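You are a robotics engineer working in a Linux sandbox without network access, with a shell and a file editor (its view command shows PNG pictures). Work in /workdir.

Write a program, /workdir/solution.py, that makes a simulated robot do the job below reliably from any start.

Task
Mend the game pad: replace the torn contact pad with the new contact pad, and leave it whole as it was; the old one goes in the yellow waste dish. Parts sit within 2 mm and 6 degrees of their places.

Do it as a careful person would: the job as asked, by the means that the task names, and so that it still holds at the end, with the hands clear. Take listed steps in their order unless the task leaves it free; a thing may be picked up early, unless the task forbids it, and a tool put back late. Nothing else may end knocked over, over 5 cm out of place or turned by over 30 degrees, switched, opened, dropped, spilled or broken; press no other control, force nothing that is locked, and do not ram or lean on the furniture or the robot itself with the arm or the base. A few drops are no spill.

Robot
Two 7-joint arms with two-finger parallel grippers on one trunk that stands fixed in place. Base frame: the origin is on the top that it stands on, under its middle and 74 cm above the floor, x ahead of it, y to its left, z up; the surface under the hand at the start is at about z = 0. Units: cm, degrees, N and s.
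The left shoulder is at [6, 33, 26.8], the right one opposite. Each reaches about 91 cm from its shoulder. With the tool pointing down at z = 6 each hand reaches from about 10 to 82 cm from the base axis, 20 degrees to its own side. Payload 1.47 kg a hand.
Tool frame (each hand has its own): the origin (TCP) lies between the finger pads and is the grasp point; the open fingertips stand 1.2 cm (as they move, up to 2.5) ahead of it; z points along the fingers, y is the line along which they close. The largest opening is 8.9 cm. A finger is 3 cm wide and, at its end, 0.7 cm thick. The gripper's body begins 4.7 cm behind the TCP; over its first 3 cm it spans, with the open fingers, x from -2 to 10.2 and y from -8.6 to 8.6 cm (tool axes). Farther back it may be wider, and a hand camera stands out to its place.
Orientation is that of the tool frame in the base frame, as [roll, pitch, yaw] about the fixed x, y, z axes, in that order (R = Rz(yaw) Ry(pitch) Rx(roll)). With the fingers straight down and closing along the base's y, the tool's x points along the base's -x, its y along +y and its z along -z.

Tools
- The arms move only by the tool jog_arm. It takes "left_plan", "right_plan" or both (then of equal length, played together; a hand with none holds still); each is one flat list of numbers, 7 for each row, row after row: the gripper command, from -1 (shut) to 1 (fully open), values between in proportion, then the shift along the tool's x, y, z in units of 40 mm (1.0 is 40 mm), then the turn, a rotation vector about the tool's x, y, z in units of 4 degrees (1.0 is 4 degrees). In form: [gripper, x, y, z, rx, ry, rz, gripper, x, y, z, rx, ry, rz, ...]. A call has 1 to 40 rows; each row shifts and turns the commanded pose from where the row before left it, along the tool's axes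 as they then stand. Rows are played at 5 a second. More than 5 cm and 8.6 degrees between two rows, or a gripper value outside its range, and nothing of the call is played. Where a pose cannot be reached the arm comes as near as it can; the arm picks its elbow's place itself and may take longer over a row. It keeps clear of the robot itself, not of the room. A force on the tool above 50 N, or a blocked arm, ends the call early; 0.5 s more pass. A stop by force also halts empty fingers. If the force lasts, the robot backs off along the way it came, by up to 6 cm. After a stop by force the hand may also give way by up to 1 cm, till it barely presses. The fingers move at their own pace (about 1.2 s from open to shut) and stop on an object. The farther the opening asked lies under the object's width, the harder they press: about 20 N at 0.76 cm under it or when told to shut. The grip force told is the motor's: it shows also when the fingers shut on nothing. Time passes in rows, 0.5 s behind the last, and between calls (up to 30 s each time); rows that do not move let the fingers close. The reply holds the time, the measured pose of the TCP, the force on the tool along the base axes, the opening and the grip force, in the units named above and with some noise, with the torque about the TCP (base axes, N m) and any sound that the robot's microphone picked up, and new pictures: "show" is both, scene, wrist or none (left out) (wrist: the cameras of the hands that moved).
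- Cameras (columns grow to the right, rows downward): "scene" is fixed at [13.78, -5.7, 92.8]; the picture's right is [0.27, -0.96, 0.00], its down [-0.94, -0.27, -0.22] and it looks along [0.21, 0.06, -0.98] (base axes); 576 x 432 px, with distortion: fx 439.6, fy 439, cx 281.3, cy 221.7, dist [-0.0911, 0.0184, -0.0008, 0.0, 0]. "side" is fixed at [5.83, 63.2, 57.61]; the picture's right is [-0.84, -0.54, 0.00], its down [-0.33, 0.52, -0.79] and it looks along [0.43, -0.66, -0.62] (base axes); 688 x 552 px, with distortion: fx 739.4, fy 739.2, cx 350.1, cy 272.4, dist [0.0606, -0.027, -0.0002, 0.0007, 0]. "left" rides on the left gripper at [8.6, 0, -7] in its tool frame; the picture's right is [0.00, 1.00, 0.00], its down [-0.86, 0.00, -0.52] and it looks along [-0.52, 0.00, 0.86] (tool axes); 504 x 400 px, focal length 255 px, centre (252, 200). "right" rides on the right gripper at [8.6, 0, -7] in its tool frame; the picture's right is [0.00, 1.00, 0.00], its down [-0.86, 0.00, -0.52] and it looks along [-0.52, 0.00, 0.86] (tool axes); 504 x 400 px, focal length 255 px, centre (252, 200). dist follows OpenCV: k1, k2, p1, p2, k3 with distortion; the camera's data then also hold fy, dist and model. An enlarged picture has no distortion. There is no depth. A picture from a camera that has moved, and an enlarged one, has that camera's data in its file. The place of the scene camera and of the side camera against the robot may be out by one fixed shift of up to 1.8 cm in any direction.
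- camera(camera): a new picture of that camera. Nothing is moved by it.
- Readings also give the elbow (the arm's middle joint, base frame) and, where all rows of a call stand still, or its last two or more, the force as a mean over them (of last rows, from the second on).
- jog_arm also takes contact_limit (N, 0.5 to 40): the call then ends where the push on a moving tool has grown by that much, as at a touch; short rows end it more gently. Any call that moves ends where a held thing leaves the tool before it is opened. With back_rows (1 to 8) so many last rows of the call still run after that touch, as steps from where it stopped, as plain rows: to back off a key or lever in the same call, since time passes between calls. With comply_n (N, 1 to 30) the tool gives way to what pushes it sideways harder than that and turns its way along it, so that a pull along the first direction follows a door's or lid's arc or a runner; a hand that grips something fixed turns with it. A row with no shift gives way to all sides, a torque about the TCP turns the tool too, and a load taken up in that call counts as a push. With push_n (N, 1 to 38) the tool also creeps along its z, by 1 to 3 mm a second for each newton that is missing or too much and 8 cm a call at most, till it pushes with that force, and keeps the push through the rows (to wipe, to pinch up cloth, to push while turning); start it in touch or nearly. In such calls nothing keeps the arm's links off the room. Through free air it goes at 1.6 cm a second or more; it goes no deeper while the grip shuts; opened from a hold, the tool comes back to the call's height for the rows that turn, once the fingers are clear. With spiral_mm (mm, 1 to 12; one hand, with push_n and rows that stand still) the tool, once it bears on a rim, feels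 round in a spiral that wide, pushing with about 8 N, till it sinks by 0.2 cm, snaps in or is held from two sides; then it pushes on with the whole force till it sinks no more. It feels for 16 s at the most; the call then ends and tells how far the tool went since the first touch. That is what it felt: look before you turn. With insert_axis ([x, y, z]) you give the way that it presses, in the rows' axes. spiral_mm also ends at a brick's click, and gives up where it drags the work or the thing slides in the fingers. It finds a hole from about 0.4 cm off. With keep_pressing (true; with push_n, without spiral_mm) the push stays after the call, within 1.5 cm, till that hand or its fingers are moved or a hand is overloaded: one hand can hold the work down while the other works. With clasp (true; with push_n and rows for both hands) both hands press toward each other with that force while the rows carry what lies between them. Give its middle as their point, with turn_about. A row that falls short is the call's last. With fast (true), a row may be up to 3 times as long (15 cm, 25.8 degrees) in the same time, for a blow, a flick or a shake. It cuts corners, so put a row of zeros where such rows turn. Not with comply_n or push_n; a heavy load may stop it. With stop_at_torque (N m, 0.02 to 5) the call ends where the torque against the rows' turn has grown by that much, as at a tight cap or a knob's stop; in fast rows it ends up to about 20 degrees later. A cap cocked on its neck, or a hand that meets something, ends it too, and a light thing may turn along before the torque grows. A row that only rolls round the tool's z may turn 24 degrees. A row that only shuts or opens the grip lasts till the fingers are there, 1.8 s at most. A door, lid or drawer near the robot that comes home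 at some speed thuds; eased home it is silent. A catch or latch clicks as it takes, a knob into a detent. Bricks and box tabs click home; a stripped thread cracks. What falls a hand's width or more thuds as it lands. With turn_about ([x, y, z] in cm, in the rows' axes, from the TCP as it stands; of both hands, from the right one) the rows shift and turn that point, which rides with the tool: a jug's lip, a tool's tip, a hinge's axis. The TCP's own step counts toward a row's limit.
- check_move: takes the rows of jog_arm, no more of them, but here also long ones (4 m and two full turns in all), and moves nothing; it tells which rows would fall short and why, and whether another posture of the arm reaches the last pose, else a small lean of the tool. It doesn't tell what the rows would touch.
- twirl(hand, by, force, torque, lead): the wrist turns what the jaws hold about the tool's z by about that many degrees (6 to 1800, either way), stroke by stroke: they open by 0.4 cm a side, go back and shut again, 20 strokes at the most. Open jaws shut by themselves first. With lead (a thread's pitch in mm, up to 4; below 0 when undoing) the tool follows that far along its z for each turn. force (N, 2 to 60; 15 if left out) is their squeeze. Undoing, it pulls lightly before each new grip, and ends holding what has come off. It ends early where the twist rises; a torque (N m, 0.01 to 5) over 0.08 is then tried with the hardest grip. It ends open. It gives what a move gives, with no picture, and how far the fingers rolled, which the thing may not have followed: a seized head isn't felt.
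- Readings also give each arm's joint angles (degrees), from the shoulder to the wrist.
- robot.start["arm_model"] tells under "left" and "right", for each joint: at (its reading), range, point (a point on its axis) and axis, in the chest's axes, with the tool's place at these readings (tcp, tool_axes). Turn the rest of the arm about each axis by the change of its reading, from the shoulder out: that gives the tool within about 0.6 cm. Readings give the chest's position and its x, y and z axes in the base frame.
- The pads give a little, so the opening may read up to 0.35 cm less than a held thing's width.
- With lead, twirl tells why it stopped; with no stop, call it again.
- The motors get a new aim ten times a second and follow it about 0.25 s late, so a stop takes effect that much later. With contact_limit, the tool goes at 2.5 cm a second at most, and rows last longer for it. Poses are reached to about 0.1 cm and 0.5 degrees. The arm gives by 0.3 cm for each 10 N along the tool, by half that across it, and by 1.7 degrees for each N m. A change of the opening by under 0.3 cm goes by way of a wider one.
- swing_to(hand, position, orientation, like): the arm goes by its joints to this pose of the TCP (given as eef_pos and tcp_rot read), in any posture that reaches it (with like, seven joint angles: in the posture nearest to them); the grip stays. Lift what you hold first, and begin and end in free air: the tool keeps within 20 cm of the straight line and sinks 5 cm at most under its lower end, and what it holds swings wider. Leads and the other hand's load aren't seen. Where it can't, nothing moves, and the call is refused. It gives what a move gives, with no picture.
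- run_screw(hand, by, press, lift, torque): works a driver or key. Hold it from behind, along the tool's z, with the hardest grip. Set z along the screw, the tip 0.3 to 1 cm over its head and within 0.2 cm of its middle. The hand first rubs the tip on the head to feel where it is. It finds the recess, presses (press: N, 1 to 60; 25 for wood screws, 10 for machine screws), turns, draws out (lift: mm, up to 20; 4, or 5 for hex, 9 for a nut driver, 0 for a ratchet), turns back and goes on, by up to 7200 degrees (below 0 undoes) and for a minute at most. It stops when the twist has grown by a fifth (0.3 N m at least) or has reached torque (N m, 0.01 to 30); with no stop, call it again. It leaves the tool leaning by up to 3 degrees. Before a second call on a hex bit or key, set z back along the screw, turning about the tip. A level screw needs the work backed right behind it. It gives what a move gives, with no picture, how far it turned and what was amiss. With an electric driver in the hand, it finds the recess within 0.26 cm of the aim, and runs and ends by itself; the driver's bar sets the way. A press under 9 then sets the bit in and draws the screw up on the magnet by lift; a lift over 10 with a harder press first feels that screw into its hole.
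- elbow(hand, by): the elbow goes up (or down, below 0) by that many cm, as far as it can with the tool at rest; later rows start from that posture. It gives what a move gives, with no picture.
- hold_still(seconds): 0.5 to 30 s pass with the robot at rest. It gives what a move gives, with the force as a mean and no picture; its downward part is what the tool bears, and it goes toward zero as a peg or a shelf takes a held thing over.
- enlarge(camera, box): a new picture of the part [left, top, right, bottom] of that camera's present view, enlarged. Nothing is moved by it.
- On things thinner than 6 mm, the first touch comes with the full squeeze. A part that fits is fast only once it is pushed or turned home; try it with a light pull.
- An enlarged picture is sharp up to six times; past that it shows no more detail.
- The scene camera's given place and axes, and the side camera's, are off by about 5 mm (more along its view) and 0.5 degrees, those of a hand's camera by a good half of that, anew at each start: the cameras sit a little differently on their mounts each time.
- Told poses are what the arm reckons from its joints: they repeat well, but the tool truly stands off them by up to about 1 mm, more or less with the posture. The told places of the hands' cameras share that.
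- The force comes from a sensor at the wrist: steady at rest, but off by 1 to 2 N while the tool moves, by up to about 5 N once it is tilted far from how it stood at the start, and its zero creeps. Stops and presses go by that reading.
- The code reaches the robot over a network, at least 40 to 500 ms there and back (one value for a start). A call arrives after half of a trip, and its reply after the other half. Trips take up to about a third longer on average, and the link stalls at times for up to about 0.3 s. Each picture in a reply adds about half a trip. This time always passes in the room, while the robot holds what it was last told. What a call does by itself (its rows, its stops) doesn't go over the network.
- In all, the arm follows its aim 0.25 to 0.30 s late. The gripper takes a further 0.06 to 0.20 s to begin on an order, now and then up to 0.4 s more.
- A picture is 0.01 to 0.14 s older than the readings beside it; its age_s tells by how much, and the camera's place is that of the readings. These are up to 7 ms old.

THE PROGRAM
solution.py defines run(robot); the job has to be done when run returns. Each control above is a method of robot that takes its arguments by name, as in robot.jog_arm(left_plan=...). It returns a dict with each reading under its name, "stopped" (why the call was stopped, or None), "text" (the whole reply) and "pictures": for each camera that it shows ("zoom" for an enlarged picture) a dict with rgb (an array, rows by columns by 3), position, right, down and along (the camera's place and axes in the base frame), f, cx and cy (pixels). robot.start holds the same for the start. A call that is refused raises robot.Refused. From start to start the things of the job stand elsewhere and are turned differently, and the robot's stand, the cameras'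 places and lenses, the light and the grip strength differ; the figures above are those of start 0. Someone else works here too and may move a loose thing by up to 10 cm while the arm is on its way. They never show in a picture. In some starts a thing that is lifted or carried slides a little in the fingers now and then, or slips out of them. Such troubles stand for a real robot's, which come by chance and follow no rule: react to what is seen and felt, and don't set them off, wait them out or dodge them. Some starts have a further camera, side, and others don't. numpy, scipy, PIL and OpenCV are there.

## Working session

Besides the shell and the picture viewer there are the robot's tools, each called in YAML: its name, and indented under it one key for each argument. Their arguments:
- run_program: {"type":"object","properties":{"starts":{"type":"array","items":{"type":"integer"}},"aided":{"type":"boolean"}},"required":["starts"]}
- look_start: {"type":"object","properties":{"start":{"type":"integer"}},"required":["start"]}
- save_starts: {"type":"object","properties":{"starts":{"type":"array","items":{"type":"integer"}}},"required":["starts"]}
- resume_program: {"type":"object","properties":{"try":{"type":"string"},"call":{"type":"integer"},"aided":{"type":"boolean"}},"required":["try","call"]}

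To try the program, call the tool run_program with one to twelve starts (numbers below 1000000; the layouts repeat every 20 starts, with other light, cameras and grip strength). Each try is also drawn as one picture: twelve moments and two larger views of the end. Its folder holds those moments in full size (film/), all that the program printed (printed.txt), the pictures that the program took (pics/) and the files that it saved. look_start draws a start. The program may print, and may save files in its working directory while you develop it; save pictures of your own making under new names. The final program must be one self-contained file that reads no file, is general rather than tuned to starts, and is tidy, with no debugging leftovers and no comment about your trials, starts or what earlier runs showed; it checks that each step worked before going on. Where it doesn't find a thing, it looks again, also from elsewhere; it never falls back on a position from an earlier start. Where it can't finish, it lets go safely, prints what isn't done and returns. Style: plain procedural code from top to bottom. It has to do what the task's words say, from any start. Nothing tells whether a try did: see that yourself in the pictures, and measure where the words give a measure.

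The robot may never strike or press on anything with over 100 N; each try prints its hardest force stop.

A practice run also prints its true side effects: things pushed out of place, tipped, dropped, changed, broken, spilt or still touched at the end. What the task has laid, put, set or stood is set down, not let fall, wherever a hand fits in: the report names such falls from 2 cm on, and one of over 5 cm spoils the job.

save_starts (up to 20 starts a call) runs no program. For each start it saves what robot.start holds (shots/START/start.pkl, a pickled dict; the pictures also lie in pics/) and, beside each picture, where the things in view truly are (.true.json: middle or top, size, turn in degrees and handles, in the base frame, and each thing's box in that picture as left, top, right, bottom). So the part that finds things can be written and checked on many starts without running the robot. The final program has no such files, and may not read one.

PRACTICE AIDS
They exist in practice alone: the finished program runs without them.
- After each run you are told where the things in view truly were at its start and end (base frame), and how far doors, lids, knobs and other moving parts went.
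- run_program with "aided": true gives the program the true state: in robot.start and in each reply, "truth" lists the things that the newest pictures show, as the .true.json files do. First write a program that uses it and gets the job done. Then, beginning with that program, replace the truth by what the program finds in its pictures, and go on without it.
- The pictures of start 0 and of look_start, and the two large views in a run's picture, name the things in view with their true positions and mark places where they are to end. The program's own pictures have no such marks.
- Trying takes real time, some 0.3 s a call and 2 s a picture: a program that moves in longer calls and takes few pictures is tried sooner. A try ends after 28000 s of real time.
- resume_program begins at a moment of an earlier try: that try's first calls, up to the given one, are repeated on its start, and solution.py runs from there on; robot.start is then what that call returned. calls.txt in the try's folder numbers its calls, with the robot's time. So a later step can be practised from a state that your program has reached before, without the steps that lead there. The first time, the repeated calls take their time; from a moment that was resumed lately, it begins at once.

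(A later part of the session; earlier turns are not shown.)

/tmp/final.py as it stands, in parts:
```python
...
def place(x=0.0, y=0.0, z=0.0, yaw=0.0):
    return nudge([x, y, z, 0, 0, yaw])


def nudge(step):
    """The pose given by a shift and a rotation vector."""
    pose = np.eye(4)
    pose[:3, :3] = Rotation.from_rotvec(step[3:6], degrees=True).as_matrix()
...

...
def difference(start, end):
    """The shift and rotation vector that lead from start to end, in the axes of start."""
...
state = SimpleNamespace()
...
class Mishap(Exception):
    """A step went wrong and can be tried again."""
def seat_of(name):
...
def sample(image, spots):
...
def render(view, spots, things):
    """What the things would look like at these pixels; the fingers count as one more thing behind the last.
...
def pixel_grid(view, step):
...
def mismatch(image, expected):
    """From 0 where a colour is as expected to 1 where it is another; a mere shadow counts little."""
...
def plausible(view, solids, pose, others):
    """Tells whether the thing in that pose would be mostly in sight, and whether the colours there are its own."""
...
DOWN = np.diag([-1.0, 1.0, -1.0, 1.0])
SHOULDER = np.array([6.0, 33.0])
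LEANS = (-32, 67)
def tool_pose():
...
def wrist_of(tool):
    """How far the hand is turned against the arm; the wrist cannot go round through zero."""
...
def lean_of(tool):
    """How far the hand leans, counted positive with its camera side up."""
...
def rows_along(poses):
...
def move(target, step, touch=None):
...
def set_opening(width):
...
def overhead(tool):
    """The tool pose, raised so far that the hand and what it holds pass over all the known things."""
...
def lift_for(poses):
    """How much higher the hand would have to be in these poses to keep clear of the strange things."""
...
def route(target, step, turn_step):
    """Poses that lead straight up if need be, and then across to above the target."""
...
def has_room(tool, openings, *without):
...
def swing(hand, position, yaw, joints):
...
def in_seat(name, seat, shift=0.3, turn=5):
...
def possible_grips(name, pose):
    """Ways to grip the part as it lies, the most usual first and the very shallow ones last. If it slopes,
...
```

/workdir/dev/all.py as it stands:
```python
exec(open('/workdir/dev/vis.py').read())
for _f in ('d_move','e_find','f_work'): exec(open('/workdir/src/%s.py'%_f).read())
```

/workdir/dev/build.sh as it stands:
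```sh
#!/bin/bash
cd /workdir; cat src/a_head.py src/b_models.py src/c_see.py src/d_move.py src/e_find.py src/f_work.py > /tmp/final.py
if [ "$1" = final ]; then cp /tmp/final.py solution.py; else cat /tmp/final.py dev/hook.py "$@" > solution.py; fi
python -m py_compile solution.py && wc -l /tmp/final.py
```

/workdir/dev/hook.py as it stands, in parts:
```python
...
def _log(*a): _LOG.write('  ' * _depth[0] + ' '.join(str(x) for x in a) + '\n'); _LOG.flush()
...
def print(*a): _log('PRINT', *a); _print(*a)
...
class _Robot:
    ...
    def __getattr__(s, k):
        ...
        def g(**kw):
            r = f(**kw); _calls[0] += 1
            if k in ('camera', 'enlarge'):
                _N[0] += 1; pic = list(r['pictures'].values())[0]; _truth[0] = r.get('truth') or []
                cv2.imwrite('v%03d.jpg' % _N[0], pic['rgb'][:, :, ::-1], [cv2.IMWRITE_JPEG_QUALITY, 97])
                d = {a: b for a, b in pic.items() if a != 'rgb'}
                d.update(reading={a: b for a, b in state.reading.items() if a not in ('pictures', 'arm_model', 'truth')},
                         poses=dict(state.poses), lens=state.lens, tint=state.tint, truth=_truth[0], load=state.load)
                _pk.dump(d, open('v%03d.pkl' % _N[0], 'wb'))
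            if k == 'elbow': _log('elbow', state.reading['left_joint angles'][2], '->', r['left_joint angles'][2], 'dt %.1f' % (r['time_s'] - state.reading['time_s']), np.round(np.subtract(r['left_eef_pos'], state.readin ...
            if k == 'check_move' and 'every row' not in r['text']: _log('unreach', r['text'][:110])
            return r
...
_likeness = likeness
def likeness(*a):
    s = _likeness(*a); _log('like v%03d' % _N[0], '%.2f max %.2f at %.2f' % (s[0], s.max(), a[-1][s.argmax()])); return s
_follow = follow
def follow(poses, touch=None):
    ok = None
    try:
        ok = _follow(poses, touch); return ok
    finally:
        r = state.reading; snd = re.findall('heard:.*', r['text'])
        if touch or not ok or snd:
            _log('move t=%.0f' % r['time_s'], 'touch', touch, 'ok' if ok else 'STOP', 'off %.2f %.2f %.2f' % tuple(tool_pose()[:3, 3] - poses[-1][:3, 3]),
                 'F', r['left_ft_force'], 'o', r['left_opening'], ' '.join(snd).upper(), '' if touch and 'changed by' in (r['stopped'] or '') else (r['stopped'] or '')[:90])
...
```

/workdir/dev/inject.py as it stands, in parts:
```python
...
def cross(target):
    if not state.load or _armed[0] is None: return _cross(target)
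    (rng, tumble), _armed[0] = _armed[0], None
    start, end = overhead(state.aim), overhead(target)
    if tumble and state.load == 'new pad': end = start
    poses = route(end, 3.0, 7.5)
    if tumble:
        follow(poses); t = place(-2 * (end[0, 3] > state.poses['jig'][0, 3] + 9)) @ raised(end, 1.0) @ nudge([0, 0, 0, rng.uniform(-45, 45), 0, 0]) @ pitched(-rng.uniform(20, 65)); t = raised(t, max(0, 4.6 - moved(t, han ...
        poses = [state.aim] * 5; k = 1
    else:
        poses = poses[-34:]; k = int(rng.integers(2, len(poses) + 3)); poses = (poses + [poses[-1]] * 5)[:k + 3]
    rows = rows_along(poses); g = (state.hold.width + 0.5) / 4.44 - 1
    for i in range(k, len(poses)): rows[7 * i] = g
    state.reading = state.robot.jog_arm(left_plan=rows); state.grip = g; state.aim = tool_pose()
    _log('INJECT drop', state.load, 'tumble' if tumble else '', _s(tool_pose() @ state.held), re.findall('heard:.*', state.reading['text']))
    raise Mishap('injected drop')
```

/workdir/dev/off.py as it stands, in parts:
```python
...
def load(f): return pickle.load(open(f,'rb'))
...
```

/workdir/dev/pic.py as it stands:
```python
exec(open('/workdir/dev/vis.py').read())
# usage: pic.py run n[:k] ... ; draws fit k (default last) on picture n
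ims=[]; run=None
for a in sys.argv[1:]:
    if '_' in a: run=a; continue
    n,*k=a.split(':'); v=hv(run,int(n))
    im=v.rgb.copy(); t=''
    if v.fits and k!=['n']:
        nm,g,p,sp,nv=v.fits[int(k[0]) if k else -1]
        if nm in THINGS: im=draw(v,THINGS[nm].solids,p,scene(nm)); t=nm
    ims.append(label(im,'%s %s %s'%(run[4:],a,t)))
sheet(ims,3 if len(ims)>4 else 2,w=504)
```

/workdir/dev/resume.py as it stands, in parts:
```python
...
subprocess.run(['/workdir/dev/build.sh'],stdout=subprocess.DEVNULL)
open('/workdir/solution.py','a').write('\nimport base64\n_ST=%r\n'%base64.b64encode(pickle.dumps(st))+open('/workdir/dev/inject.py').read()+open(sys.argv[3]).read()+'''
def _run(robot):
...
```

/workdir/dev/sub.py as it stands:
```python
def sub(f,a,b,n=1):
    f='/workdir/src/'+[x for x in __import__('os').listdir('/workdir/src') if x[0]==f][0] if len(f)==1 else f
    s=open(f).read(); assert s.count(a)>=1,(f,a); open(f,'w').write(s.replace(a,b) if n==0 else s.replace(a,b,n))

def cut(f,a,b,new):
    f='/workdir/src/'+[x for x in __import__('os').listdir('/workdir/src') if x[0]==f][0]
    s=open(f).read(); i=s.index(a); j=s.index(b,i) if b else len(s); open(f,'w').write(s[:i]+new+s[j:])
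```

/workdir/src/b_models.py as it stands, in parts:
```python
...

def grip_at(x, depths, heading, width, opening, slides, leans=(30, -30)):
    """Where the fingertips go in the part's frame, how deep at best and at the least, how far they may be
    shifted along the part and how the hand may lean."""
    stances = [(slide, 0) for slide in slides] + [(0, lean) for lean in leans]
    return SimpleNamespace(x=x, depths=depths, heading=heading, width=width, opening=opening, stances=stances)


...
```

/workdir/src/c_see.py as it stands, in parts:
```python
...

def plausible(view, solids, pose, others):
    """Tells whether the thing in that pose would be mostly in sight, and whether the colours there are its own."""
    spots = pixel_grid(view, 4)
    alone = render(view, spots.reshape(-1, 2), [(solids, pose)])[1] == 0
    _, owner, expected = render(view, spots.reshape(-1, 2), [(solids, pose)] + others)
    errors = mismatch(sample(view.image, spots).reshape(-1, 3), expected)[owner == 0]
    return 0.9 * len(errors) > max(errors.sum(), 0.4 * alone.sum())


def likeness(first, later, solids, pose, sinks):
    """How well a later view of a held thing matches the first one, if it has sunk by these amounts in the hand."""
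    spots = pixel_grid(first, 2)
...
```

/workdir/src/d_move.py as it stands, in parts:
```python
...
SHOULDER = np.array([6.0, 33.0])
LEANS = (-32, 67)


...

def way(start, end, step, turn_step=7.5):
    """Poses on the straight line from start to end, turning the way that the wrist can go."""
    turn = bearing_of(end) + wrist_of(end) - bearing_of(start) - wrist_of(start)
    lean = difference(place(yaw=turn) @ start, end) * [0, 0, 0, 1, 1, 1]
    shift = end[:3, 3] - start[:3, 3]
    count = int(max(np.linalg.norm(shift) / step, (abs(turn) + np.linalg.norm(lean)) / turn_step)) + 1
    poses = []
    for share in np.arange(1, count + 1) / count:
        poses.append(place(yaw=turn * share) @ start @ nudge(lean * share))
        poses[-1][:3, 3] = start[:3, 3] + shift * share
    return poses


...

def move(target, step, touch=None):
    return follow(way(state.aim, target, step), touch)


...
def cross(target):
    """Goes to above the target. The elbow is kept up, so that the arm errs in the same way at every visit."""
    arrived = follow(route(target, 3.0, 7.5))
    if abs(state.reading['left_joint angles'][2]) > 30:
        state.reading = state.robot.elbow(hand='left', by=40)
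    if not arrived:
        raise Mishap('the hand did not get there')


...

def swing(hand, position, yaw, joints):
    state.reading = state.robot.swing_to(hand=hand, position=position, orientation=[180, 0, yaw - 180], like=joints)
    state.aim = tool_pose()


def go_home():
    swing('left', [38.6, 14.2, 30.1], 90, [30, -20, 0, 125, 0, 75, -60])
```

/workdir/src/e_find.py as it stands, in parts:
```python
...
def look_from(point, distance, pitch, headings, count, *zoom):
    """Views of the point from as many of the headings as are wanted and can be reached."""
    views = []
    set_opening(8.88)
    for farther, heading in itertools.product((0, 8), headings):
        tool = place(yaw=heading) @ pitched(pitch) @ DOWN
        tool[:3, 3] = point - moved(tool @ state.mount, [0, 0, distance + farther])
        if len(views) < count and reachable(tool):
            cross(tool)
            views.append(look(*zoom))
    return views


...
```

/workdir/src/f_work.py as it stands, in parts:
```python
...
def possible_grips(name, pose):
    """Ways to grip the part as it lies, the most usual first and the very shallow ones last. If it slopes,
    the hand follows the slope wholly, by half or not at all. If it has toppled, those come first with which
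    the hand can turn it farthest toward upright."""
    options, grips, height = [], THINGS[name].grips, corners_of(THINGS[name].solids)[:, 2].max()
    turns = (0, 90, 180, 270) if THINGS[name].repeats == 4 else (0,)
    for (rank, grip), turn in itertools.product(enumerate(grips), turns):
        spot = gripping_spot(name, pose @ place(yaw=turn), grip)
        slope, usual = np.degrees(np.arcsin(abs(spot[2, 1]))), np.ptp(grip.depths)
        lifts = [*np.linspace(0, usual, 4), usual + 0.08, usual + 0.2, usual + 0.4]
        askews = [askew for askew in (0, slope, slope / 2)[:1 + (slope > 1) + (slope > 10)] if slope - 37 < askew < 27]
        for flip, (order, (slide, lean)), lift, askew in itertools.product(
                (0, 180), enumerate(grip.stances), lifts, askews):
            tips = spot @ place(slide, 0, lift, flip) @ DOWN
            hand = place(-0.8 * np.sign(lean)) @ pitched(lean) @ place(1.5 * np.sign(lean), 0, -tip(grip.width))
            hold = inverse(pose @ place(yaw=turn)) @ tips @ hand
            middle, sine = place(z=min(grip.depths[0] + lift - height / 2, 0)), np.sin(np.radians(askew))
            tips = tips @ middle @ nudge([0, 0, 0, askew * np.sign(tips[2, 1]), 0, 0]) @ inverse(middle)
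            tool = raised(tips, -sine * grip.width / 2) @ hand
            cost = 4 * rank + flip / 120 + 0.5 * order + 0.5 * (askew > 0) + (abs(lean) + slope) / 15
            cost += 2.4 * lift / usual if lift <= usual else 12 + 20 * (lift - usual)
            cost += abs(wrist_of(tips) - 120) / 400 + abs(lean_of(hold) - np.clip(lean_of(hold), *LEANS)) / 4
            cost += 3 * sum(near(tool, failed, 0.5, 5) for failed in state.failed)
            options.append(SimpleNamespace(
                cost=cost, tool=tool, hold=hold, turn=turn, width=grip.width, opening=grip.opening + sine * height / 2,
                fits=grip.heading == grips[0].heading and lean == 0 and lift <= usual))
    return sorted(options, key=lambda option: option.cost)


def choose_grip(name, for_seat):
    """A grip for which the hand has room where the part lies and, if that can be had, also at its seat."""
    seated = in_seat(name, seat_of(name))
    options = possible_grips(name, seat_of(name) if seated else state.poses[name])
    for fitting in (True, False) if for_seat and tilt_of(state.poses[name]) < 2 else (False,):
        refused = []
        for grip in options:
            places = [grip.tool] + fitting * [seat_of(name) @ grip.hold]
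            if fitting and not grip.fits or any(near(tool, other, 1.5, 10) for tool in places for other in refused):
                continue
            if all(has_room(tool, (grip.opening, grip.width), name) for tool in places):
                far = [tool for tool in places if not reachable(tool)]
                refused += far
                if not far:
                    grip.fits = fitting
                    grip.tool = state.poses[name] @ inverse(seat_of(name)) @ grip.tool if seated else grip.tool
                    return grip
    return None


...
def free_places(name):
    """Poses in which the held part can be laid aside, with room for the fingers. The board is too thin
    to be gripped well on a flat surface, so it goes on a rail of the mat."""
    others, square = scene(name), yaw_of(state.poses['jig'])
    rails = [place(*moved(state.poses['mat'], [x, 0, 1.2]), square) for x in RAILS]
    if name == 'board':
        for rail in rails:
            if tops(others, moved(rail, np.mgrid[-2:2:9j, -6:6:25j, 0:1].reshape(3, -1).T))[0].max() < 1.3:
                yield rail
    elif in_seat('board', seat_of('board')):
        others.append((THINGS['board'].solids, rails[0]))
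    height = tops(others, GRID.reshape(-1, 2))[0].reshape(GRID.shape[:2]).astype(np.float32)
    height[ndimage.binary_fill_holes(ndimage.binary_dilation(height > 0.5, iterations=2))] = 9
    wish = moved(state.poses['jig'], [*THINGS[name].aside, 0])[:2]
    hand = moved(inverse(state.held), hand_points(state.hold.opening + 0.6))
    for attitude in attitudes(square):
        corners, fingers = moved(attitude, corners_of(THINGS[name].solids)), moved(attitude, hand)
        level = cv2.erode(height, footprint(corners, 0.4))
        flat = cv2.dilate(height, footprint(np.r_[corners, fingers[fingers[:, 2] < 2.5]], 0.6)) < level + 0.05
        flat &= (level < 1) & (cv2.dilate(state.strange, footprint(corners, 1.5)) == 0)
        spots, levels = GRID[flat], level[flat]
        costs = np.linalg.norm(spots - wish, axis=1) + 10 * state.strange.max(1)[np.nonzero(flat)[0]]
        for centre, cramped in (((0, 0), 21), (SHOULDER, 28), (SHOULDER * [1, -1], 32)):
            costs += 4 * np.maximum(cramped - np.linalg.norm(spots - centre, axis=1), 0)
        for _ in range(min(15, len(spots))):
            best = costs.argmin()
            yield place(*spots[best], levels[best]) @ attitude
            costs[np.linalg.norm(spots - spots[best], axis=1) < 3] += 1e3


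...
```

```bash
cd /workdir && cat > /tmp/ed.py <<'EOF'
exec(open('/workdir/dev/sub.py').read())
cut('c', 'def plausible(', 'def likeness(', '''def plausible(view, solids, pose, others):
    """Tells whether the thing in that pose would be mostly in sight and makes the colours there fit better."""
    grid = pixel_grid(view, 4)
    spots, image = grid.reshape(-1, 2), sample(view.image, grid).reshape(-1, 3)
    alone = render(view, spots, [(solids, pose)])[1] == 0
    _, owner, expected = render(view, spots, [(solids, pose)] + others)
    gain = mismatch(image, render(view, spots, others)[2]) - mismatch(image, expected)
    return (owner == 0).sum() > 0.45 * alone.sum() and gain[owner == 0].mean() > 0.08


''')
cut('d', 'def follow(', 'def move(', '''def note(reply):
    """Keeps the newest readings, and counts the parts that were heard to snap in or to pop out."""
    state.reading = reply
    for sound in re.findall('snap|pop', ''.join(re.findall('heard:.*', reply['text']))):
        state.snapped = max(0, state.snapped + (1 if sound == 'snap' else -1))
        state.sound = sound


def follow(poses, touch=None):
    """Moves the tool through the poses. Tells whether it got to the last one."""
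    for first in range(0, len(poses), 40):
        stretch = poses[first:first + 40]
        limit = {'contact_limit': touch} if touch else {}
        note(state.robot.jog_arm(left_plan=rows_along(stretch), **limit))
        if state.reading['stopped'] or 'out of reach' in state.reading['text']:
            state.aim = tool_pose()
            if 'left the tool' in (state.reading['stopped'] or ''):
                raise Mishap('it slipped out of the fingers')
            return False
        state.aim = stretch[-1] @ nudge(difference(stretch[-1], tool_pose()) / 2)
    return True


''')
sub('d', '''    if abs(state.reading['left_joint angles'][2]) > 30:
        state.reading = state.robot.elbow(hand='left', by=40)
''', '''    if 30 < twist() < 90:
        note(state.robot.elbow(hand='left', by=40))
''')
sub('d', '''def way(start''', '''def twist():
    """How far the upper arm is turned from the posture with the elbow up."""
    return abs(state.reading['left_joint angles'][2])


def way(start''')
cut('d', 'def swing(', None, '''def swing(hand, position, yaw, joints):
    note(state.robot.swing_to(hand=hand, position=list(position), orientation=[180, 0, yaw - 180], like=joints))
    state.aim = tool_pose()


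def go_home():
    """Gives the left arm its usual posture again, high over the table."""
    if 'jig' in state.poses:
        follow(route(place(*HOME, 90) @ DOWN, 3.0, 7.5))
    swing('left', HOME, 90, [30, -20, 0, 125, 0, 75, -60])
''')
sub('d', 'LEANS = (-32, 67)\n', 'HOME = (38.6, 14.2, 30.1)\nLEANS = (-32, 50)\n')
sub('e', '''    set_opening(8.88)
    for farther''', '''    set_opening(8.88)
    if twist() > 65:
        go_home()
    for farther''')
sub('f', '''    seated = in_seat(name, seat_of(name))
''', '''    if twist() > 65:
        go_home()
    seated = in_seat(name, seat_of(name))
''')
sub('f', "*LEANS)) / 4", "*LEANS)) / 2.5")
sub('f', '''        for centre, cramped in''', '''        costs += 4 * np.maximum(np.linalg.norm(spots - SHOULDER, axis=1) - 62, 0)
        for centre, cramped in''')
sub('b', "leans=(30, -30)):", "leans=(-30, 30, -15, 45)):")
sub('/workdir/dev/inject.py', "state.reading = state.robot.jog_arm(left_plan=rows);", "note(state.robot.jog_arm(left_plan=rows));")
sub('/workdir/dev/hook.py', "            if k == 'elbow':", "            if k != 'jog_arm' and 'heard' in r['text']: _log('PRINT heard in', k, re.findall('heard:.*', r['text']))\n            if k == 'swing_to': _log('swing', state.reading['left_joint angles'])\n            if k == 'elbow' and 0:")
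EOF
python /tmp/ed.py; cat > dev/grips.py <<'EOF'
exec(open('/workdir/dev/all.py').read())
def load_end(r):
    d=pickle.load(open('/workdir/runs/%s/end.pkl'%r,'rb')); state.poses=d['poses']; state.strange=d['strange']; state.failed=[]; state.load=None; state.reading={'left_opening':8.88}
def feasible(name,k=4):
    out=[]; opts=possible_grips(name,state.poses[name])
    for g in opts:
        if has_room(g.tool,(g.opening,g.width),name) and 12<wrist_of(g.tool)<325 and not lift_for([overhead(g.tool)]):
            out.append('c%.0f w%.1f l%.0f r%.0f h%.0f'%(g.cost,g.width,lean_of(g.tool),np.degrees(np.arcsin(g.tool[2,1])),lean_of(g.hold)))
            if len(out)>=k: break
    return len(opts),out
if __name__=='__main__':
    for a in sys.argv[1:]:
        r,name=a.split(':'); load_end(r); t=time.time(); print(a,difference(state.poses['jig'],state.poses[name]).round(1),feasible(name),'%.1fs'%(time.time()-t))
EOF
python dev/grips.py "036_start47:rear shell" "034_start40:left key" "029_start1:frame" "029_start7:frame" "029_start8:board"; python dev/pic.py 036_start47 15 16 17 034_start40 29 30 31
```

```text
036_start47:rear shell [ 2.6  4.9  2.1 -4.6 39.6  1.4] (42, []) 0.2s
034_start40:left key [  3.3   4.1   1.   -3.   -3.3 -58.8] (364, ['c14 w2.3 l46 r-0 h45', 'c25 w2.3 l46 r-4 h45', 'c26 w2.3 l46 r-0 h45', 'c27 w2.3 l46 r-4 h45']) 1.2s
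029_start1:frame [ -2.2  -0.1   2.8   0.4 -16.3  -1.1] (378, ['c8 w3.6 l-1 r-8 h0', 'c10 w3.6 l1 r8 h0', 'c18 w3.6 l-1 r-8 h0', 'c19 w3.6 l-1 r-8 h0']) 1.0s
029_start7:frame [ -1.8   0.    2.9   0.2 -19.8  -0.4] (378, ['c17 w3.6 l-0 r-20 h0', 'c18 w3.6 l-0 r-20 h0', 'c18 w3.6 l-0 r-10 h0', 'c18 w3.6 l-0 r-20 h0']) 0.9s
029_start8:board [ 0.5  1.1  3.8 -0.3 46.1 -0. ] (210, ['c24 w0.7 l0 r23 h0', 'c24 w3.6 l0 r23 h0', 'c24 w0.7 l0 r23 h0', 'c24 w3.6 l0 r23 h0']) 0.6s
```

View /workdir/pics/m.png

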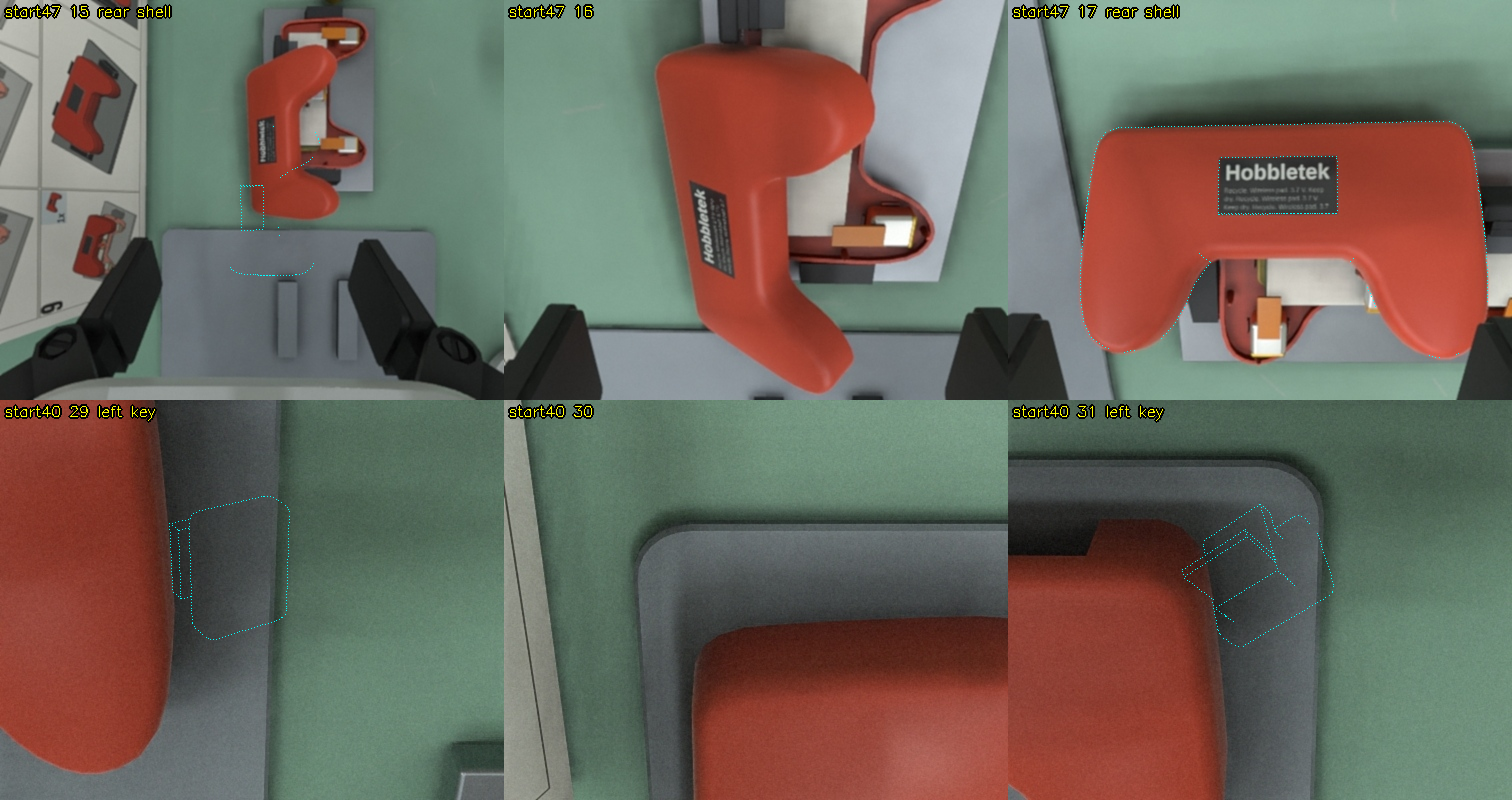

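```bash
cd /workdir && cat > /tmp/ed.py <<'EOF'
exec(open('/workdir/dev/sub.py').read())
sub('f', '''        askews = [askew for askew in (0, slope, slope / 2)[:1 + (slope > 1) + (slope > 10)] if slope - 37 < askew < 27]
''', '''        askews = [0, slope, slope / 2, slope / 4][:1 + (slope > 1) + (slope > 10) + (slope > 30)]
        askews = [askew for askew in askews if slope - 48 < askew < 27]
''')
EOF
python /tmp/ed.py; python dev/grips.py "036_start47:rear shell" "029_start8:board"; echo "_SEED = 7; CHANCE = {'aside': .3, 'seat': .3, 'dish': .4}" > /tmp/cfg.py && dev/build.sh dev/inject.py /tmp/cfg.py
```

```text
036_start47:rear shell [ 2.6  4.9  2.1 -4.6 39.6  1.4] (126, ['c3 w5.0 l5 r40 h0', 'c3 w5.0 l5 r40 h0', 'c3 w5.0 l5 r40 h0', 'c4 w5.0 l5 r40 h0']) 0.0s
029_start8:board [ 0.5  1.1  3.8 -0.3 46.1 -0. ] (546, ['c24 w0.7 l0 r23 h0', 'c24 w3.6 l0 r23 h0', 'c24 w0.7 l0 r23 h0', 'c24 w3.6 l0 r23 h0']) 1.6s
1343 /tmp/final.py
```

run_program:
  starts: [41,43,44,47,49]
  aided: true

```text
start 41: the program ran to its end; ended at 944 s after 606 calls; force stops 0; side effects: none; picture: runs/037_start41/film.png
truly, at the start (base frame, cm): new contact pad middle [38.7, -6.0, 0.3], turned 156.0 degrees; game pad front shell middle [25.2, 6.0, 2.9], turned -90.0 degrees; shoulder key middle [29.1, 9.8, 3.1], turned -90.0 degrees; shoulder key middle [29.1, 2.2, 3.1], turned -90.0 degrees; game pad rear shell middle [25.2, 6.0, 3.7], turned -90.0 degrees; yellow waste dish top [22.9, -12.7, 0.4], turned -26.0 degrees; game pad leaflet middle [53.6, 6.0, 13.3], turned -90.0 degrees; waste dish middle [22.9, -12.7, 1.2], turned -26.0 degrees; parts mat middle [27.2, 29.5, 0.6], turned -90.0 degrees
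truly, at the end (base frame, cm): new contact pad middle [27.0, 10.4, 2.5], turned -180.0 degrees; game pad board middle [27.0, 6.0, 3.1], turned -90.0 degrees; game pad front shell middle [25.2, 6.0, 2.9], turned -90.0 degrees; inner frame middle [27.0, 6.0, 3.4], turned -90.0 degrees; rumble motor middle [23.8, 11.3, 3.0], turned -89.0 degrees; shoulder key middle [29.1, 9.8, 3.1], turned -90.0 degrees; shoulder key middle [29.1, 2.2, 3.1], turned -90.0 degrees; game pad rear shell middle [25.2, 6.0, 3.7], turned -90.0 degrees; torn contact pad middle [23.0, -12.8, 0.7], turned -114.0 degrees; yellow waste dish top [23.0, -12.8, 0.4], turned -26.0 degrees; waste dish middle [23.0, -12.8, 1.2], turned -26.0 degrees; game pad leaflet middle [53.6, 6.0, 13.3], turned -90.0 degrees; parts mat middle [27.2, 29.5, 0.6], turned -90.0 degrees
rear shell: injected drop; trying again
left motor: injected drop; trying again
frame: injected drop; trying again
board: injected drop; trying again
torn pad: injected drop; trying again
left motor: injected drop; trying again
rear shell: injected drop; trying again
The new contact pad is in, the game pad is closed and the torn pad lies in the dish.

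start 43: the program ran to its end; ended at 1093 s after 712 calls; force stops 0; side effects: none; picture: runs/037_start43/film.png
truly, at the start (base frame, cm): new contact pad middle [16.3, -5.3, 0.3], turned -12.0 degrees; game pad front shell middle [35.2, 11.0, 2.9], turned -90.0 degrees; shoulder key middle [39.1, 14.8, 3.1], turned -90.0 degrees; shoulder key middle [39.1, 7.2, 3.1], turned -90.0 degrees; game pad rear shell middle [35.2, 11.0, 3.7], turned -90.0 degrees; yellow waste dish top [31.4, -6.4, 0.4], turned -170.0 degrees; parts mat middle [37.2, 34.5, 0.6], turned -90.0 degrees; waste dish middle [31.4, -6.4, 1.2], turned -170.0 degrees; game pad leaflet middle [63.6, 11.0, 13.3], turned -90.0 degrees
truly, at the end (base frame, cm): new contact pad middle [37.0, 15.4, 2.5], turned 0.0 degrees; game pad board middle [37.1, 10.9, 3.1], turned -90.0 degrees; game pad front shell middle [35.2, 11.0, 2.9], turned -90.0 degrees; inner frame middle [37.0, 11.0, 3.4], turned -90.0 degrees; rumble motor middle [33.8, 16.3, 3.0], turned -90.0 degrees; shoulder key middle [39.2, 14.8, 3.1], turned -91.0 degrees; shoulder key middle [39.1, 7.2, 3.1], turned -90.0 degrees; game pad rear shell middle [35.2, 11.0, 3.7], turned -90.0 degrees; torn contact pad middle [31.6, -6.5, 0.7], turned 9.0 degrees; yellow waste dish top [31.4, -6.4, 0.4], turned -170.0 degrees; waste dish middle [31.4, -6.4, 1.2], turned -170.0 degrees; game pad leaflet middle [63.6, 11.0, 13.3], turned -90.0 degrees; parts mat middle [37.2, 34.5, 0.6], turned -90.0 degrees
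rear shell: injected drop; trying again
cell: injected drop; trying again
left key: injected drop; trying again
torn pad: injected drop; trying again
new pad: injected drop; trying again
board: injected drop; trying again
board: the fingers do not hold it; trying again
board: the fingers do not hold it; trying again
board: the fingers do not hold it; trying again
board: it slipped out of the fingers; trying again
The new contact pad is in, the game pad is closed and the torn pad lies in the dish.

start 44: the program ran to its end; ended at 766 s after 614 calls; force stops 0; side effects: none; picture: runs/037_start44/film.png
truly, at the start (base frame, cm): new contact pad middle [38.5, -4.4, 0.3], turned -9.0 degrees; game pad front shell middle [25.2, 11.0, 2.9], turned -90.0 degrees; shoulder key middle [29.1, 14.8, 3.1], turned -90.0 degrees; shoulder key middle [29.1, 7.2, 3.1], turned -90.0 degrees; game pad rear shell middle [25.2, 11.0, 3.7], turned -90.0 degrees; yellow waste dish top [23.0, -6.1, 0.4], turned -2.0 degrees; game pad leaflet middle [53.6, 11.0, 13.3], turned -90.0 degrees; parts mat middle [27.2, 34.5, 0.6], turned -90.0 degrees; waste dish middle [23.0, -6.1, 1.2], turned -2.0 degrees
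truly, at the end (base frame, cm): new contact pad middle [27.0, 15.4, 2.5], turned 0.0 degrees; game pad front shell middle [25.2, 11.0, 2.9], turned -90.0 degrees; shoulder key middle [29.1, 14.8, 3.1], turned -90.0 degrees; shoulder key middle [29.1, 7.2, 3.1], turned -90.0 degrees; game pad rear shell middle [25.2, 11.0, 3.7], turned -90.0 degrees; torn contact pad middle [23.0, -6.5, 0.7], turned -92.0 degrees; yellow waste dish top [22.8, -6.8, 0.4], turned -6.0 degrees; waste dish middle [22.8, -6.8, 1.2], turned -6.0 degrees; game pad leaflet middle [53.6, 11.0, 13.3], turned -90.0 degrees; parts mat middle [27.2, 34.5, 0.6], turned -90.0 degrees
left motor: injected drop; trying again
torn pad: injected drop; trying again
torn pad: the fingers do not hold it; trying again
new pad: injected drop; trying again
right motor: injected drop; trying again
left motor: injected drop; trying again
The new contact pad is in, the game pad is closed and the torn pad lies in the dish.

start 47: the program ran to its end; ended at 1225 s after 989 calls; force stops 0; side effects: none; picture: runs/037_start47/film.png
truly, at the start (base frame, cm): new contact pad middle [44.5, -16.1, 0.3], turned 135.0 degrees; game pad front shell middle [30.2, 1.0, 2.9], turned -90.0 degrees; shoulder key middle [34.1, 4.8, 3.1], turned -90.0 degrees; shoulder key middle [34.2, -2.8, 3.1], turned -90.0 degrees; game pad rear shell middle [30.2, 1.0, 3.7], turned -90.0 degrees; yellow waste dish top [26.7, -15.8, 0.4], turned -149.0 degrees; parts mat middle [32.2, 24.5, 0.6], turned -90.0 degrees; game pad leaflet middle [58.6, 1.0, 13.3], turned -90.0 degrees; waste dish middle [26.7, -15.8, 1.2], turned -149.0 degrees
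truly, at the end (base frame, cm): new contact pad middle [31.9, 5.4, 2.5], turned -180.0 degrees; game pad board middle [32.0, 1.0, 3.1], turned -91.0 degrees; game pad front shell middle [30.2, 1.0, 2.9], turned -90.0 degrees; inner frame middle [32.0, 1.0, 3.4], turned -91.0 degrees; rumble motor middle [28.8, 6.3, 3.0], turned -89.0 degrees; rumble motor middle [28.9, -4.3, 3.0], turned -91.0 degrees; shoulder key middle [34.1, 4.8, 3.1], turned -90.0 degrees; shoulder key middle [34.2, -2.8, 3.1], turned -90.0 degrees; pouch cell middle [32.0, 1.0, 4.0], turned -90.0 degrees; game pad rear shell middle [30.2, 1.0, 3.7], turned -90.0 degrees; torn contact pad middle [26.6, -16.0, 0.7], turned -149.0 degrees; yellow waste dish top [26.7, -15.8, 0.4], turned -149.0 degrees; waste dish middle [26.7, -15.8, 1.2], turned -149.0 degrees; game pad leaflet middle [58.6, 1.0, 13.3], turned -90.0 degrees; parts mat middle [32.2, 24.5, 0.6], turned -90.0 degrees
rear shell: injected drop; trying again
cell: injected drop; trying again
right motor: injected drop; trying again
frame: injected drop; trying again
board: injected drop; trying again
right motor: injected drop; trying again
left motor: injected drop; trying again
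right key: it is not between the fingers; trying again
A part has come loose; taking the right key off again
A part has come loose; taking the left motor off again
A part has come loose; taking the right motor off again
right motor: injected drop; trying again
right motor: injected drop; trying again
left motor: injected drop; trying again
rear shell: injected drop; trying again
The new contact pad is in, the game pad is closed and the torn pad lies in the dish.

start 49: the program ran to its end; ended at 1525 s after 1161 calls; force stops 0; side effects: none; picture: runs/037_start49/film.png
truly, at the start (base frame, cm): new contact pad middle [26.8, -17.3, 0.3], turned 91.0 degrees; game pad front shell middle [30.2, 6.0, 2.9], turned -90.0 degrees; shoulder key middle [34.1, 9.8, 3.1], turned -90.0 degrees; shoulder key middle [34.1, 2.2, 3.1], turned -90.0 degrees; game pad rear shell middle [30.2, 6.0, 3.7], turned -90.0 degrees; yellow waste dish top [39.7, -16.1, 0.4], turned -61.0 degrees; game pad leaflet middle [58.6, 6.0, 13.3], turned -90.0 degrees; parts mat middle [32.2, 29.5, 0.6], turned -90.0 degrees; waste dish middle [39.7, -16.1, 1.2], turned -61.0 degrees
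truly, at the end (base frame, cm): new contact pad middle [32.0, 10.4, 2.5], turned -180.0 degrees; game pad board middle [31.9, 6.0, 3.1], turned -90.0 degrees; game pad front shell middle [30.2, 6.0, 2.9], turned -90.0 degrees; inner frame middle [32.0, 6.0, 3.4], turned -90.0 degrees; rumble motor middle [28.8, 11.3, 3.0], turned -90.0 degrees; rumble motor middle [28.8, 0.7, 3.0], turned -90.0 degrees; shoulder key middle [44.0, 16.4, 1.2], turned -86.0 degrees; shoulder key middle [34.1, 2.2, 3.1], turned -90.0 degrees; pouch cell middle [43.0, 6.0, 0.4], turned -90.0 degrees; game pad rear shell middle [41.7, 29.5, 1.5], turned -90.0 degrees; torn contact pad middle [39.7, -16.3, 0.7], turned -60.0 degrees; yellow waste dish top [39.7, -16.1, 0.4], turned -61.0 degrees; game pad leaflet middle [59.0, 6.0, 13.3], turned -91.0 degrees; parts mat middle [32.2, 29.5, 0.6], turned -90.0 degrees; waste dish middle [39.7, -16.1, 1.2], turned -61.0 degrees
cell: injected drop; trying again
left motor: injected drop; trying again
right motor: injected drop; trying again
board: injected drop; trying again
torn pad: injected drop; trying again
board: injected drop; trying again
right key: injected drop; trying again
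left key: injected drop; trying again
A part has come loose; taking the left key off again
A part has come loose; taking the right key off again
A part has come loose; taking the left motor off again
left motor: injected drop; trying again
A part has come loose; taking the right motor off again
right motor: injected drop; trying again
A part has come loose; taking the frame off again
right key: injected drop; trying again
left key: injected drop; trying again
left key: the fingers met something; trying again
left key: the fingers met something; trying again
left key: the fingers met something; trying again
left key: the fingers met something; trying again
left key: the fingers met something; trying again
left key: the fingers met something; trying again
left key: the fingers met something; trying again
left key: the fingers met something; trying again
left key: the fingers met something; trying again
left key: the fingers met something; trying again
left key: the fingers met something; trying again
Stopped: the left key could not be brought to its place. Not done: fit the new pad and close the game pad
```

```bash
cd /workdir && python dev/story.py 037; grep -h "heard in" runs/037*/log.txt; grep -c swing runs/037*/log.txt
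```

```text
037_start41 OK
   rear shell aside: P(c0 w5.0 l0 r0 h0) INJ [v017 9.3 19.3 z0.4 T0] P(c0 w5.0 l-0 r-0 h0)
   left motor aside: P(c0 w1.6 l0 r0 h0) pop INJ [v044 11.7 9.9 z-0.0 T0] P(c0 w1.6 l0 r0 h0)
   frame aside: P(c0 w3.6 l0 r0 h0) INJ [v059 -13.9 -0.1 z-0.0 T0] P(c0 w3.6 l0 r0 h0)
   board aside: P(c0 w3.6 l0 r0 h0) INJ [v069 1.0 15.4 z0.6 T7] P(c2 w3.6 l-7 r-1 h0) [v075 1.5 23.4 z1.2 T0]
   torn pad dish: [v078 -4.1 -18.9 z-0.0 T0] P(c0 w2.8 l0 r0 h0) INJ [v084 -3.9 -19.0 z0.1 T2] [v087 -4.0 -18.9 z0.4 T0]
   left motor seat: P(c0 w1.6 l0 r-0 h0) INJ [v113 -4.0 5.3 z2.3 T0] P(c0 w1.6 l-0 r0 h0) ins
   rear shell seat: P(c0 w5.0 l0 r-0 h0) INJ [v138 12.2 23.3 z0.4 T0] P(c0 w5.0 l-0 r0 h0) ins
037_start43 OK
   rear shell aside: P(c0 w5.0 l0 r0 h0) INJ [v017 11.8 23.6 z0.4 T0] P(c0 w5.0 l0 r0 h0)
   cell aside: P(c0 w3.2 l0 r0 h0) INJ [v027 10.1 -0.0 z-0.0 T0] P(c0 w3.2 l0 r0 h0)
   left key aside: P(c0 w2.4 l0 r0 h0) INJ [v037 9.2 5.2 z1.2 T91] P(c16 w2.4 l30 r-1 h-61) [v043 8.5 -14.5 z-0.0 T0]
   torn pad dish: [v071 -5.5 -17.5 z-0.0 T0] P(c0 w2.8 l0 r0 h0) INJ [v077 -5.5 -17.5 z-0.0 T0] [v080 -1.5 -2.0 z2.9 T8] P(c0 w2.8 l-8 r-3 h0) [v087 -5.5 -17.5 z0.5 T0]
   new pad seat: P(c0 w2.8 l0 r0 h0) INJ [v093 -20.9 -16.1 z-0.0 T0] P(c0 w2.8 l0 r0 h0) ins
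   board seat: P(c0 w3.6 l0 r0 h0) INJ [v103 6.9 8.1 z-0.0 T0] P(c6 w3.6 l0 r0 h0) !do not hold it [v107 7.0 8.0 z-0.0 T0] P(c8 w3.6 l0 r0 h0) !do not hold it [v111 6.4 8.1 z-0.0 T0] P(c6 w3.6 l0 r0 h0) !do not hold it [v115 6.2 8.3 z-0.0 T0] P(c4 w0.7 l0 r0 h0) !it slipped out of the fingers [v120 6.4 8.4 z-0.0 T0] P(c4 w0.7 l0 r0 h0) P(c0 w3.6 l0 r0 h0) ins
   left key seat: P(c0 w2.4 l-0 r-0 h0) [v156 7.5 6.5 z0.1 T1] P(c0 w2.4 l0 r-1 h0) ins
037_start44 OK
   left motor aside: P(c0 w1.6 l0 r0 h0) INJ [v037 10.6 10.1 z-0.0 T0] P(c0 w1.6 l-0 r0 h0)
   torn pad dish: [v059 -3.9 -17.2 z-0.0 T0] P(c0 w2.8 l0 r0 h0) INJ [v065 -3.9 -17.3 z0.1 T1] [v068 -2.2 -11.0 z0.6 T20] P(c4 w2.8 l20 r-4 h0) !do not hold it [v072 -4.0 -17.5 z-0.0 T0] [v075 -2.3 -11.0 z0.6 T20] P(c0 w2.8 l-20 r4 h0) [v082 -4.0 -17.6 z0.4 T0]
   new pad seat: P(c0 w2.8 l0 r0 h0) INJ [v088 11.5 -15.4 z0.1 T1] P(c0 w2.8 l-1 r0 h0) ins
   right motor seat: P(c0 w1.6 l0 r-0 h0) INJ [v108 12.2 -9.4 z-0.0 T0] P(c0 w1.6 l-0 r-0 h0) ins
   left motor seat: P(c0 w1.6 l0 r-0 h0) INJ [v118 -3.8 5.2 z2.4 T5] P(c0 w1.6 l-5 r0 h0) [v124 12.0 10.0 z-0.0 T0] P(c0 w1.6 l0 r0 h0) ins
037_start47 OK
   rear shell aside: P(c0 w5.0 l0 r0 h0) INJ [v017 2.1 5.2 z2.4 T30] P(c2 w5.0 l5 r30 h0) [v023 11.5 23.5 z0.4 T0]
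   cell aside: P(c0 w3.2 l0 r0 h0) INJ [v029 10.8 -0.2 z-0.0 T0] P(c0 w3.2 l0 r0 h0)
   right motor aside: P(c0 w1.6 l0 r0 h0) INJ [v054 -4.0 -5.2 z2.2 T0] P(c0 w1.6 l0 r0 h0)
   frame aside: P(c0 w3.6 l0 r0 h0) INJ [v064 0.1 0.0 z3.1 T0] P(c0 w3.6 l0 r0 h0)
   board seat: P(c0 w3.6 l0 r0 h0) INJ [v095 0.8 11.4 z1.8 T15] P(c0 w3.6 l15 r-1 h0) [v103 1.4 23.5 z1.2 T0] P(c0 w3.6 l0 r0 h0) ins
   right motor seat: P(c0 w1.6 l-0 r-0 h0) INJ [v118 11.9 -9.9 z-0.0 T0] P(c0 w1.6 l0 r0 h0) ins
   left motor seat: P(c0 w1.6 l0 r0 h0) INJ [v128 11.9 10.1 z-0.0 T0] P(c0 w1.6 l-0 r0 h0) ins
   right key seat: P(c0 w2.4 l-0 r-0 h0) ins pop pop pop pop pop [v140 7.4 -6.5 z-0.0 T0] P(c0 w2.4 l0 r0 h0) !it is not between the fingers [v144 10.0 -11.0 z-0.0 T0] P(c0 w2.4 l0 r0 h0) ins !PRINT A part has come loose
   right key aside: P(c0 w2.4 l0 r0 h0) pop !PRINT A part has come loose
   left motor aside: P(c0 w1.6 l0 r0 h0) pop !PRINT A part has come loose
   right motor aside: P(c0 w1.6 l0 r0 h0) pop INJ [v170 -3.9 -5.3 z2.4 T0] P(c0 w1.6 l-0 r-0 h0)
   right motor seat: P(c0 w1.6 l-0 r-0 h0) INJ [v180 11.3 -9.9 z-0.0 T0] P(c0 w1.6 l-0 r0 h0) ins
   left motor seat: P(c0 w1.6 l0 r0 h0) INJ [v190 9.4 9.2 z-0.0 T0] P(c2 w1.6 l0 r0 h0) P(c0 w1.6 l0 r0 h0) ins
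   rear shell seat: P(c0 w5.0 l0 r-0 h0) INJ [v219 9.4 18.9 z0.4 T0] P(c0 w5.0 l0 r0 h0) ins
037_start49 FAILED
   cell aside: P(c0 w3.2 l0 r0 h0) INJ [v025 9.7 0.0 z-0.0 T0] P(c0 w3.2 l0 r0 h0)
   left motor aside: P(c0 w1.6 l0 r0 h0) INJ [v045 3.8 7.5 z1.0 T2] P(c1 w1.6 l-0 r-2 h0)
   right motor aside: P(c0 w1.6 l0 r0 h0) pop INJ [v055 7.7 -9.0 z-0.0 T0] P(c4 w3.7 l0 r0 h0)
   board aside: P(c0 w3.6 l0 r0 h0) INJ [v070 1.3 22.0 z1.2 T0] P(c0 w3.6 l0 r0 h0)
   torn pad dish: [v077 7.7 -22.2 z-0.0 T0] P(c0 w2.8 l0 r0 h0) INJ [v083 7.6 -22.3 z-0.0 T0] [v086 1.9 -1.4 z3.0 T24] P(c1 w2.8 l-19 r-15 h0) [v093 7.7 -22.4 z0.5 T1]
   board seat: P(c0 w3.6 l0 r0 h0) INJ [v104 1.3 8.7 z2.2 T24] P(c2 w3.6 l19 r15 h0) [v110 1.5 23.4 z1.2 T0] P(c0 w3.6 l0 r0 h0) ins
   right key seat: P(c0 w2.4 l0 r0 h0) INJ [v135 7.3 -6.8 z-0.0 T0] P(c0 w2.4 l0 r0 h0) ins
   left key seat: P(c0 w2.4 l0 r-0 h0) INJ [v145 7.4 6.3 z-0.0 T0] P(c0 w2.4 l0 r-0 h0) ins pop !PRINT A part has come loose
   left key aside: P(c0 w2.4 l0 r0 h0) pop !PRINT A part has come loose
   right key aside: P(c0 w2.4 l0 r0 h0) pop !PRINT A part has come loose
   left motor aside: P(c0 w1.6 l0 r0 h0) pop INJ [v165 3.9 7.7 z1.0 T2] P(c1 w1.6 l-0 r-2 h0) !PRINT A part has come loose
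   right motor aside: P(c0 w1.6 l0 r0 h0) pop INJ [v175 9.3 -9.3 z-0.0 T0] P(c2 w1.6 l0 r0 h0) !PRINT A part has come loose
   right key seat: P(c0 w2.4 l0 r0 h0) INJ [v205 7.4 -6.5 z-0.0 T0] P(c0 w2.4 l0 r0 h0) ins
   left key seat: P(c0 w2.4 l0 r-0 h0) INJ [v215 11.1 10.3 z1.2 T91] P(c16 w2.4 l30 r-2 h-61) !met something [v218 11.1 10.3 z1.2 T91] P(c16 w2.4 l30 r-2 h-61) !met something [v221 11.1 10.3 z1.2 T91] P(c16 w2.4 l30 r-1 h-61) !met something [v224 11.1 10.3 z1.2 T91] P(c16 w2.4 l30 r-2 h-61) !met something [v227 11.1 10.3 z1.1 T91] P(c16 w2.4 l30 r-1 h-61) !met something [v230 11.1 10.3 z1.2 T91] P(c16 w2.4 l30 r-2 h-61) !met something [v233 11.1 10.2 z1.2 T91] P(c16 w2.4 l30 r-0 h-61) !met something [v236 11.1 10.2 z1.2 T91] P(c16 w2.4 l30 r-2 h-61) !met something [v239 11.1 10.3 z1.2 T91] P(c16 w2.4 l30 r-1 h-61) !met something [v242 11.1 10.2 z1.2 T91] P(c16 w2.4 l30 r-1 h-61) !met something [v245 11.1 10.3 z1.2 T91] P(c16 w2.4 l30 r-1 h-61) !met something !the left key could not be brought to its pla
runs/037_start41/log.txt:2
runs/037_start43/log.txt:2
runs/037_start44/log.txt:2
runs/037_start47/log.txt:2
runs/037_start49/log.txt:2
```

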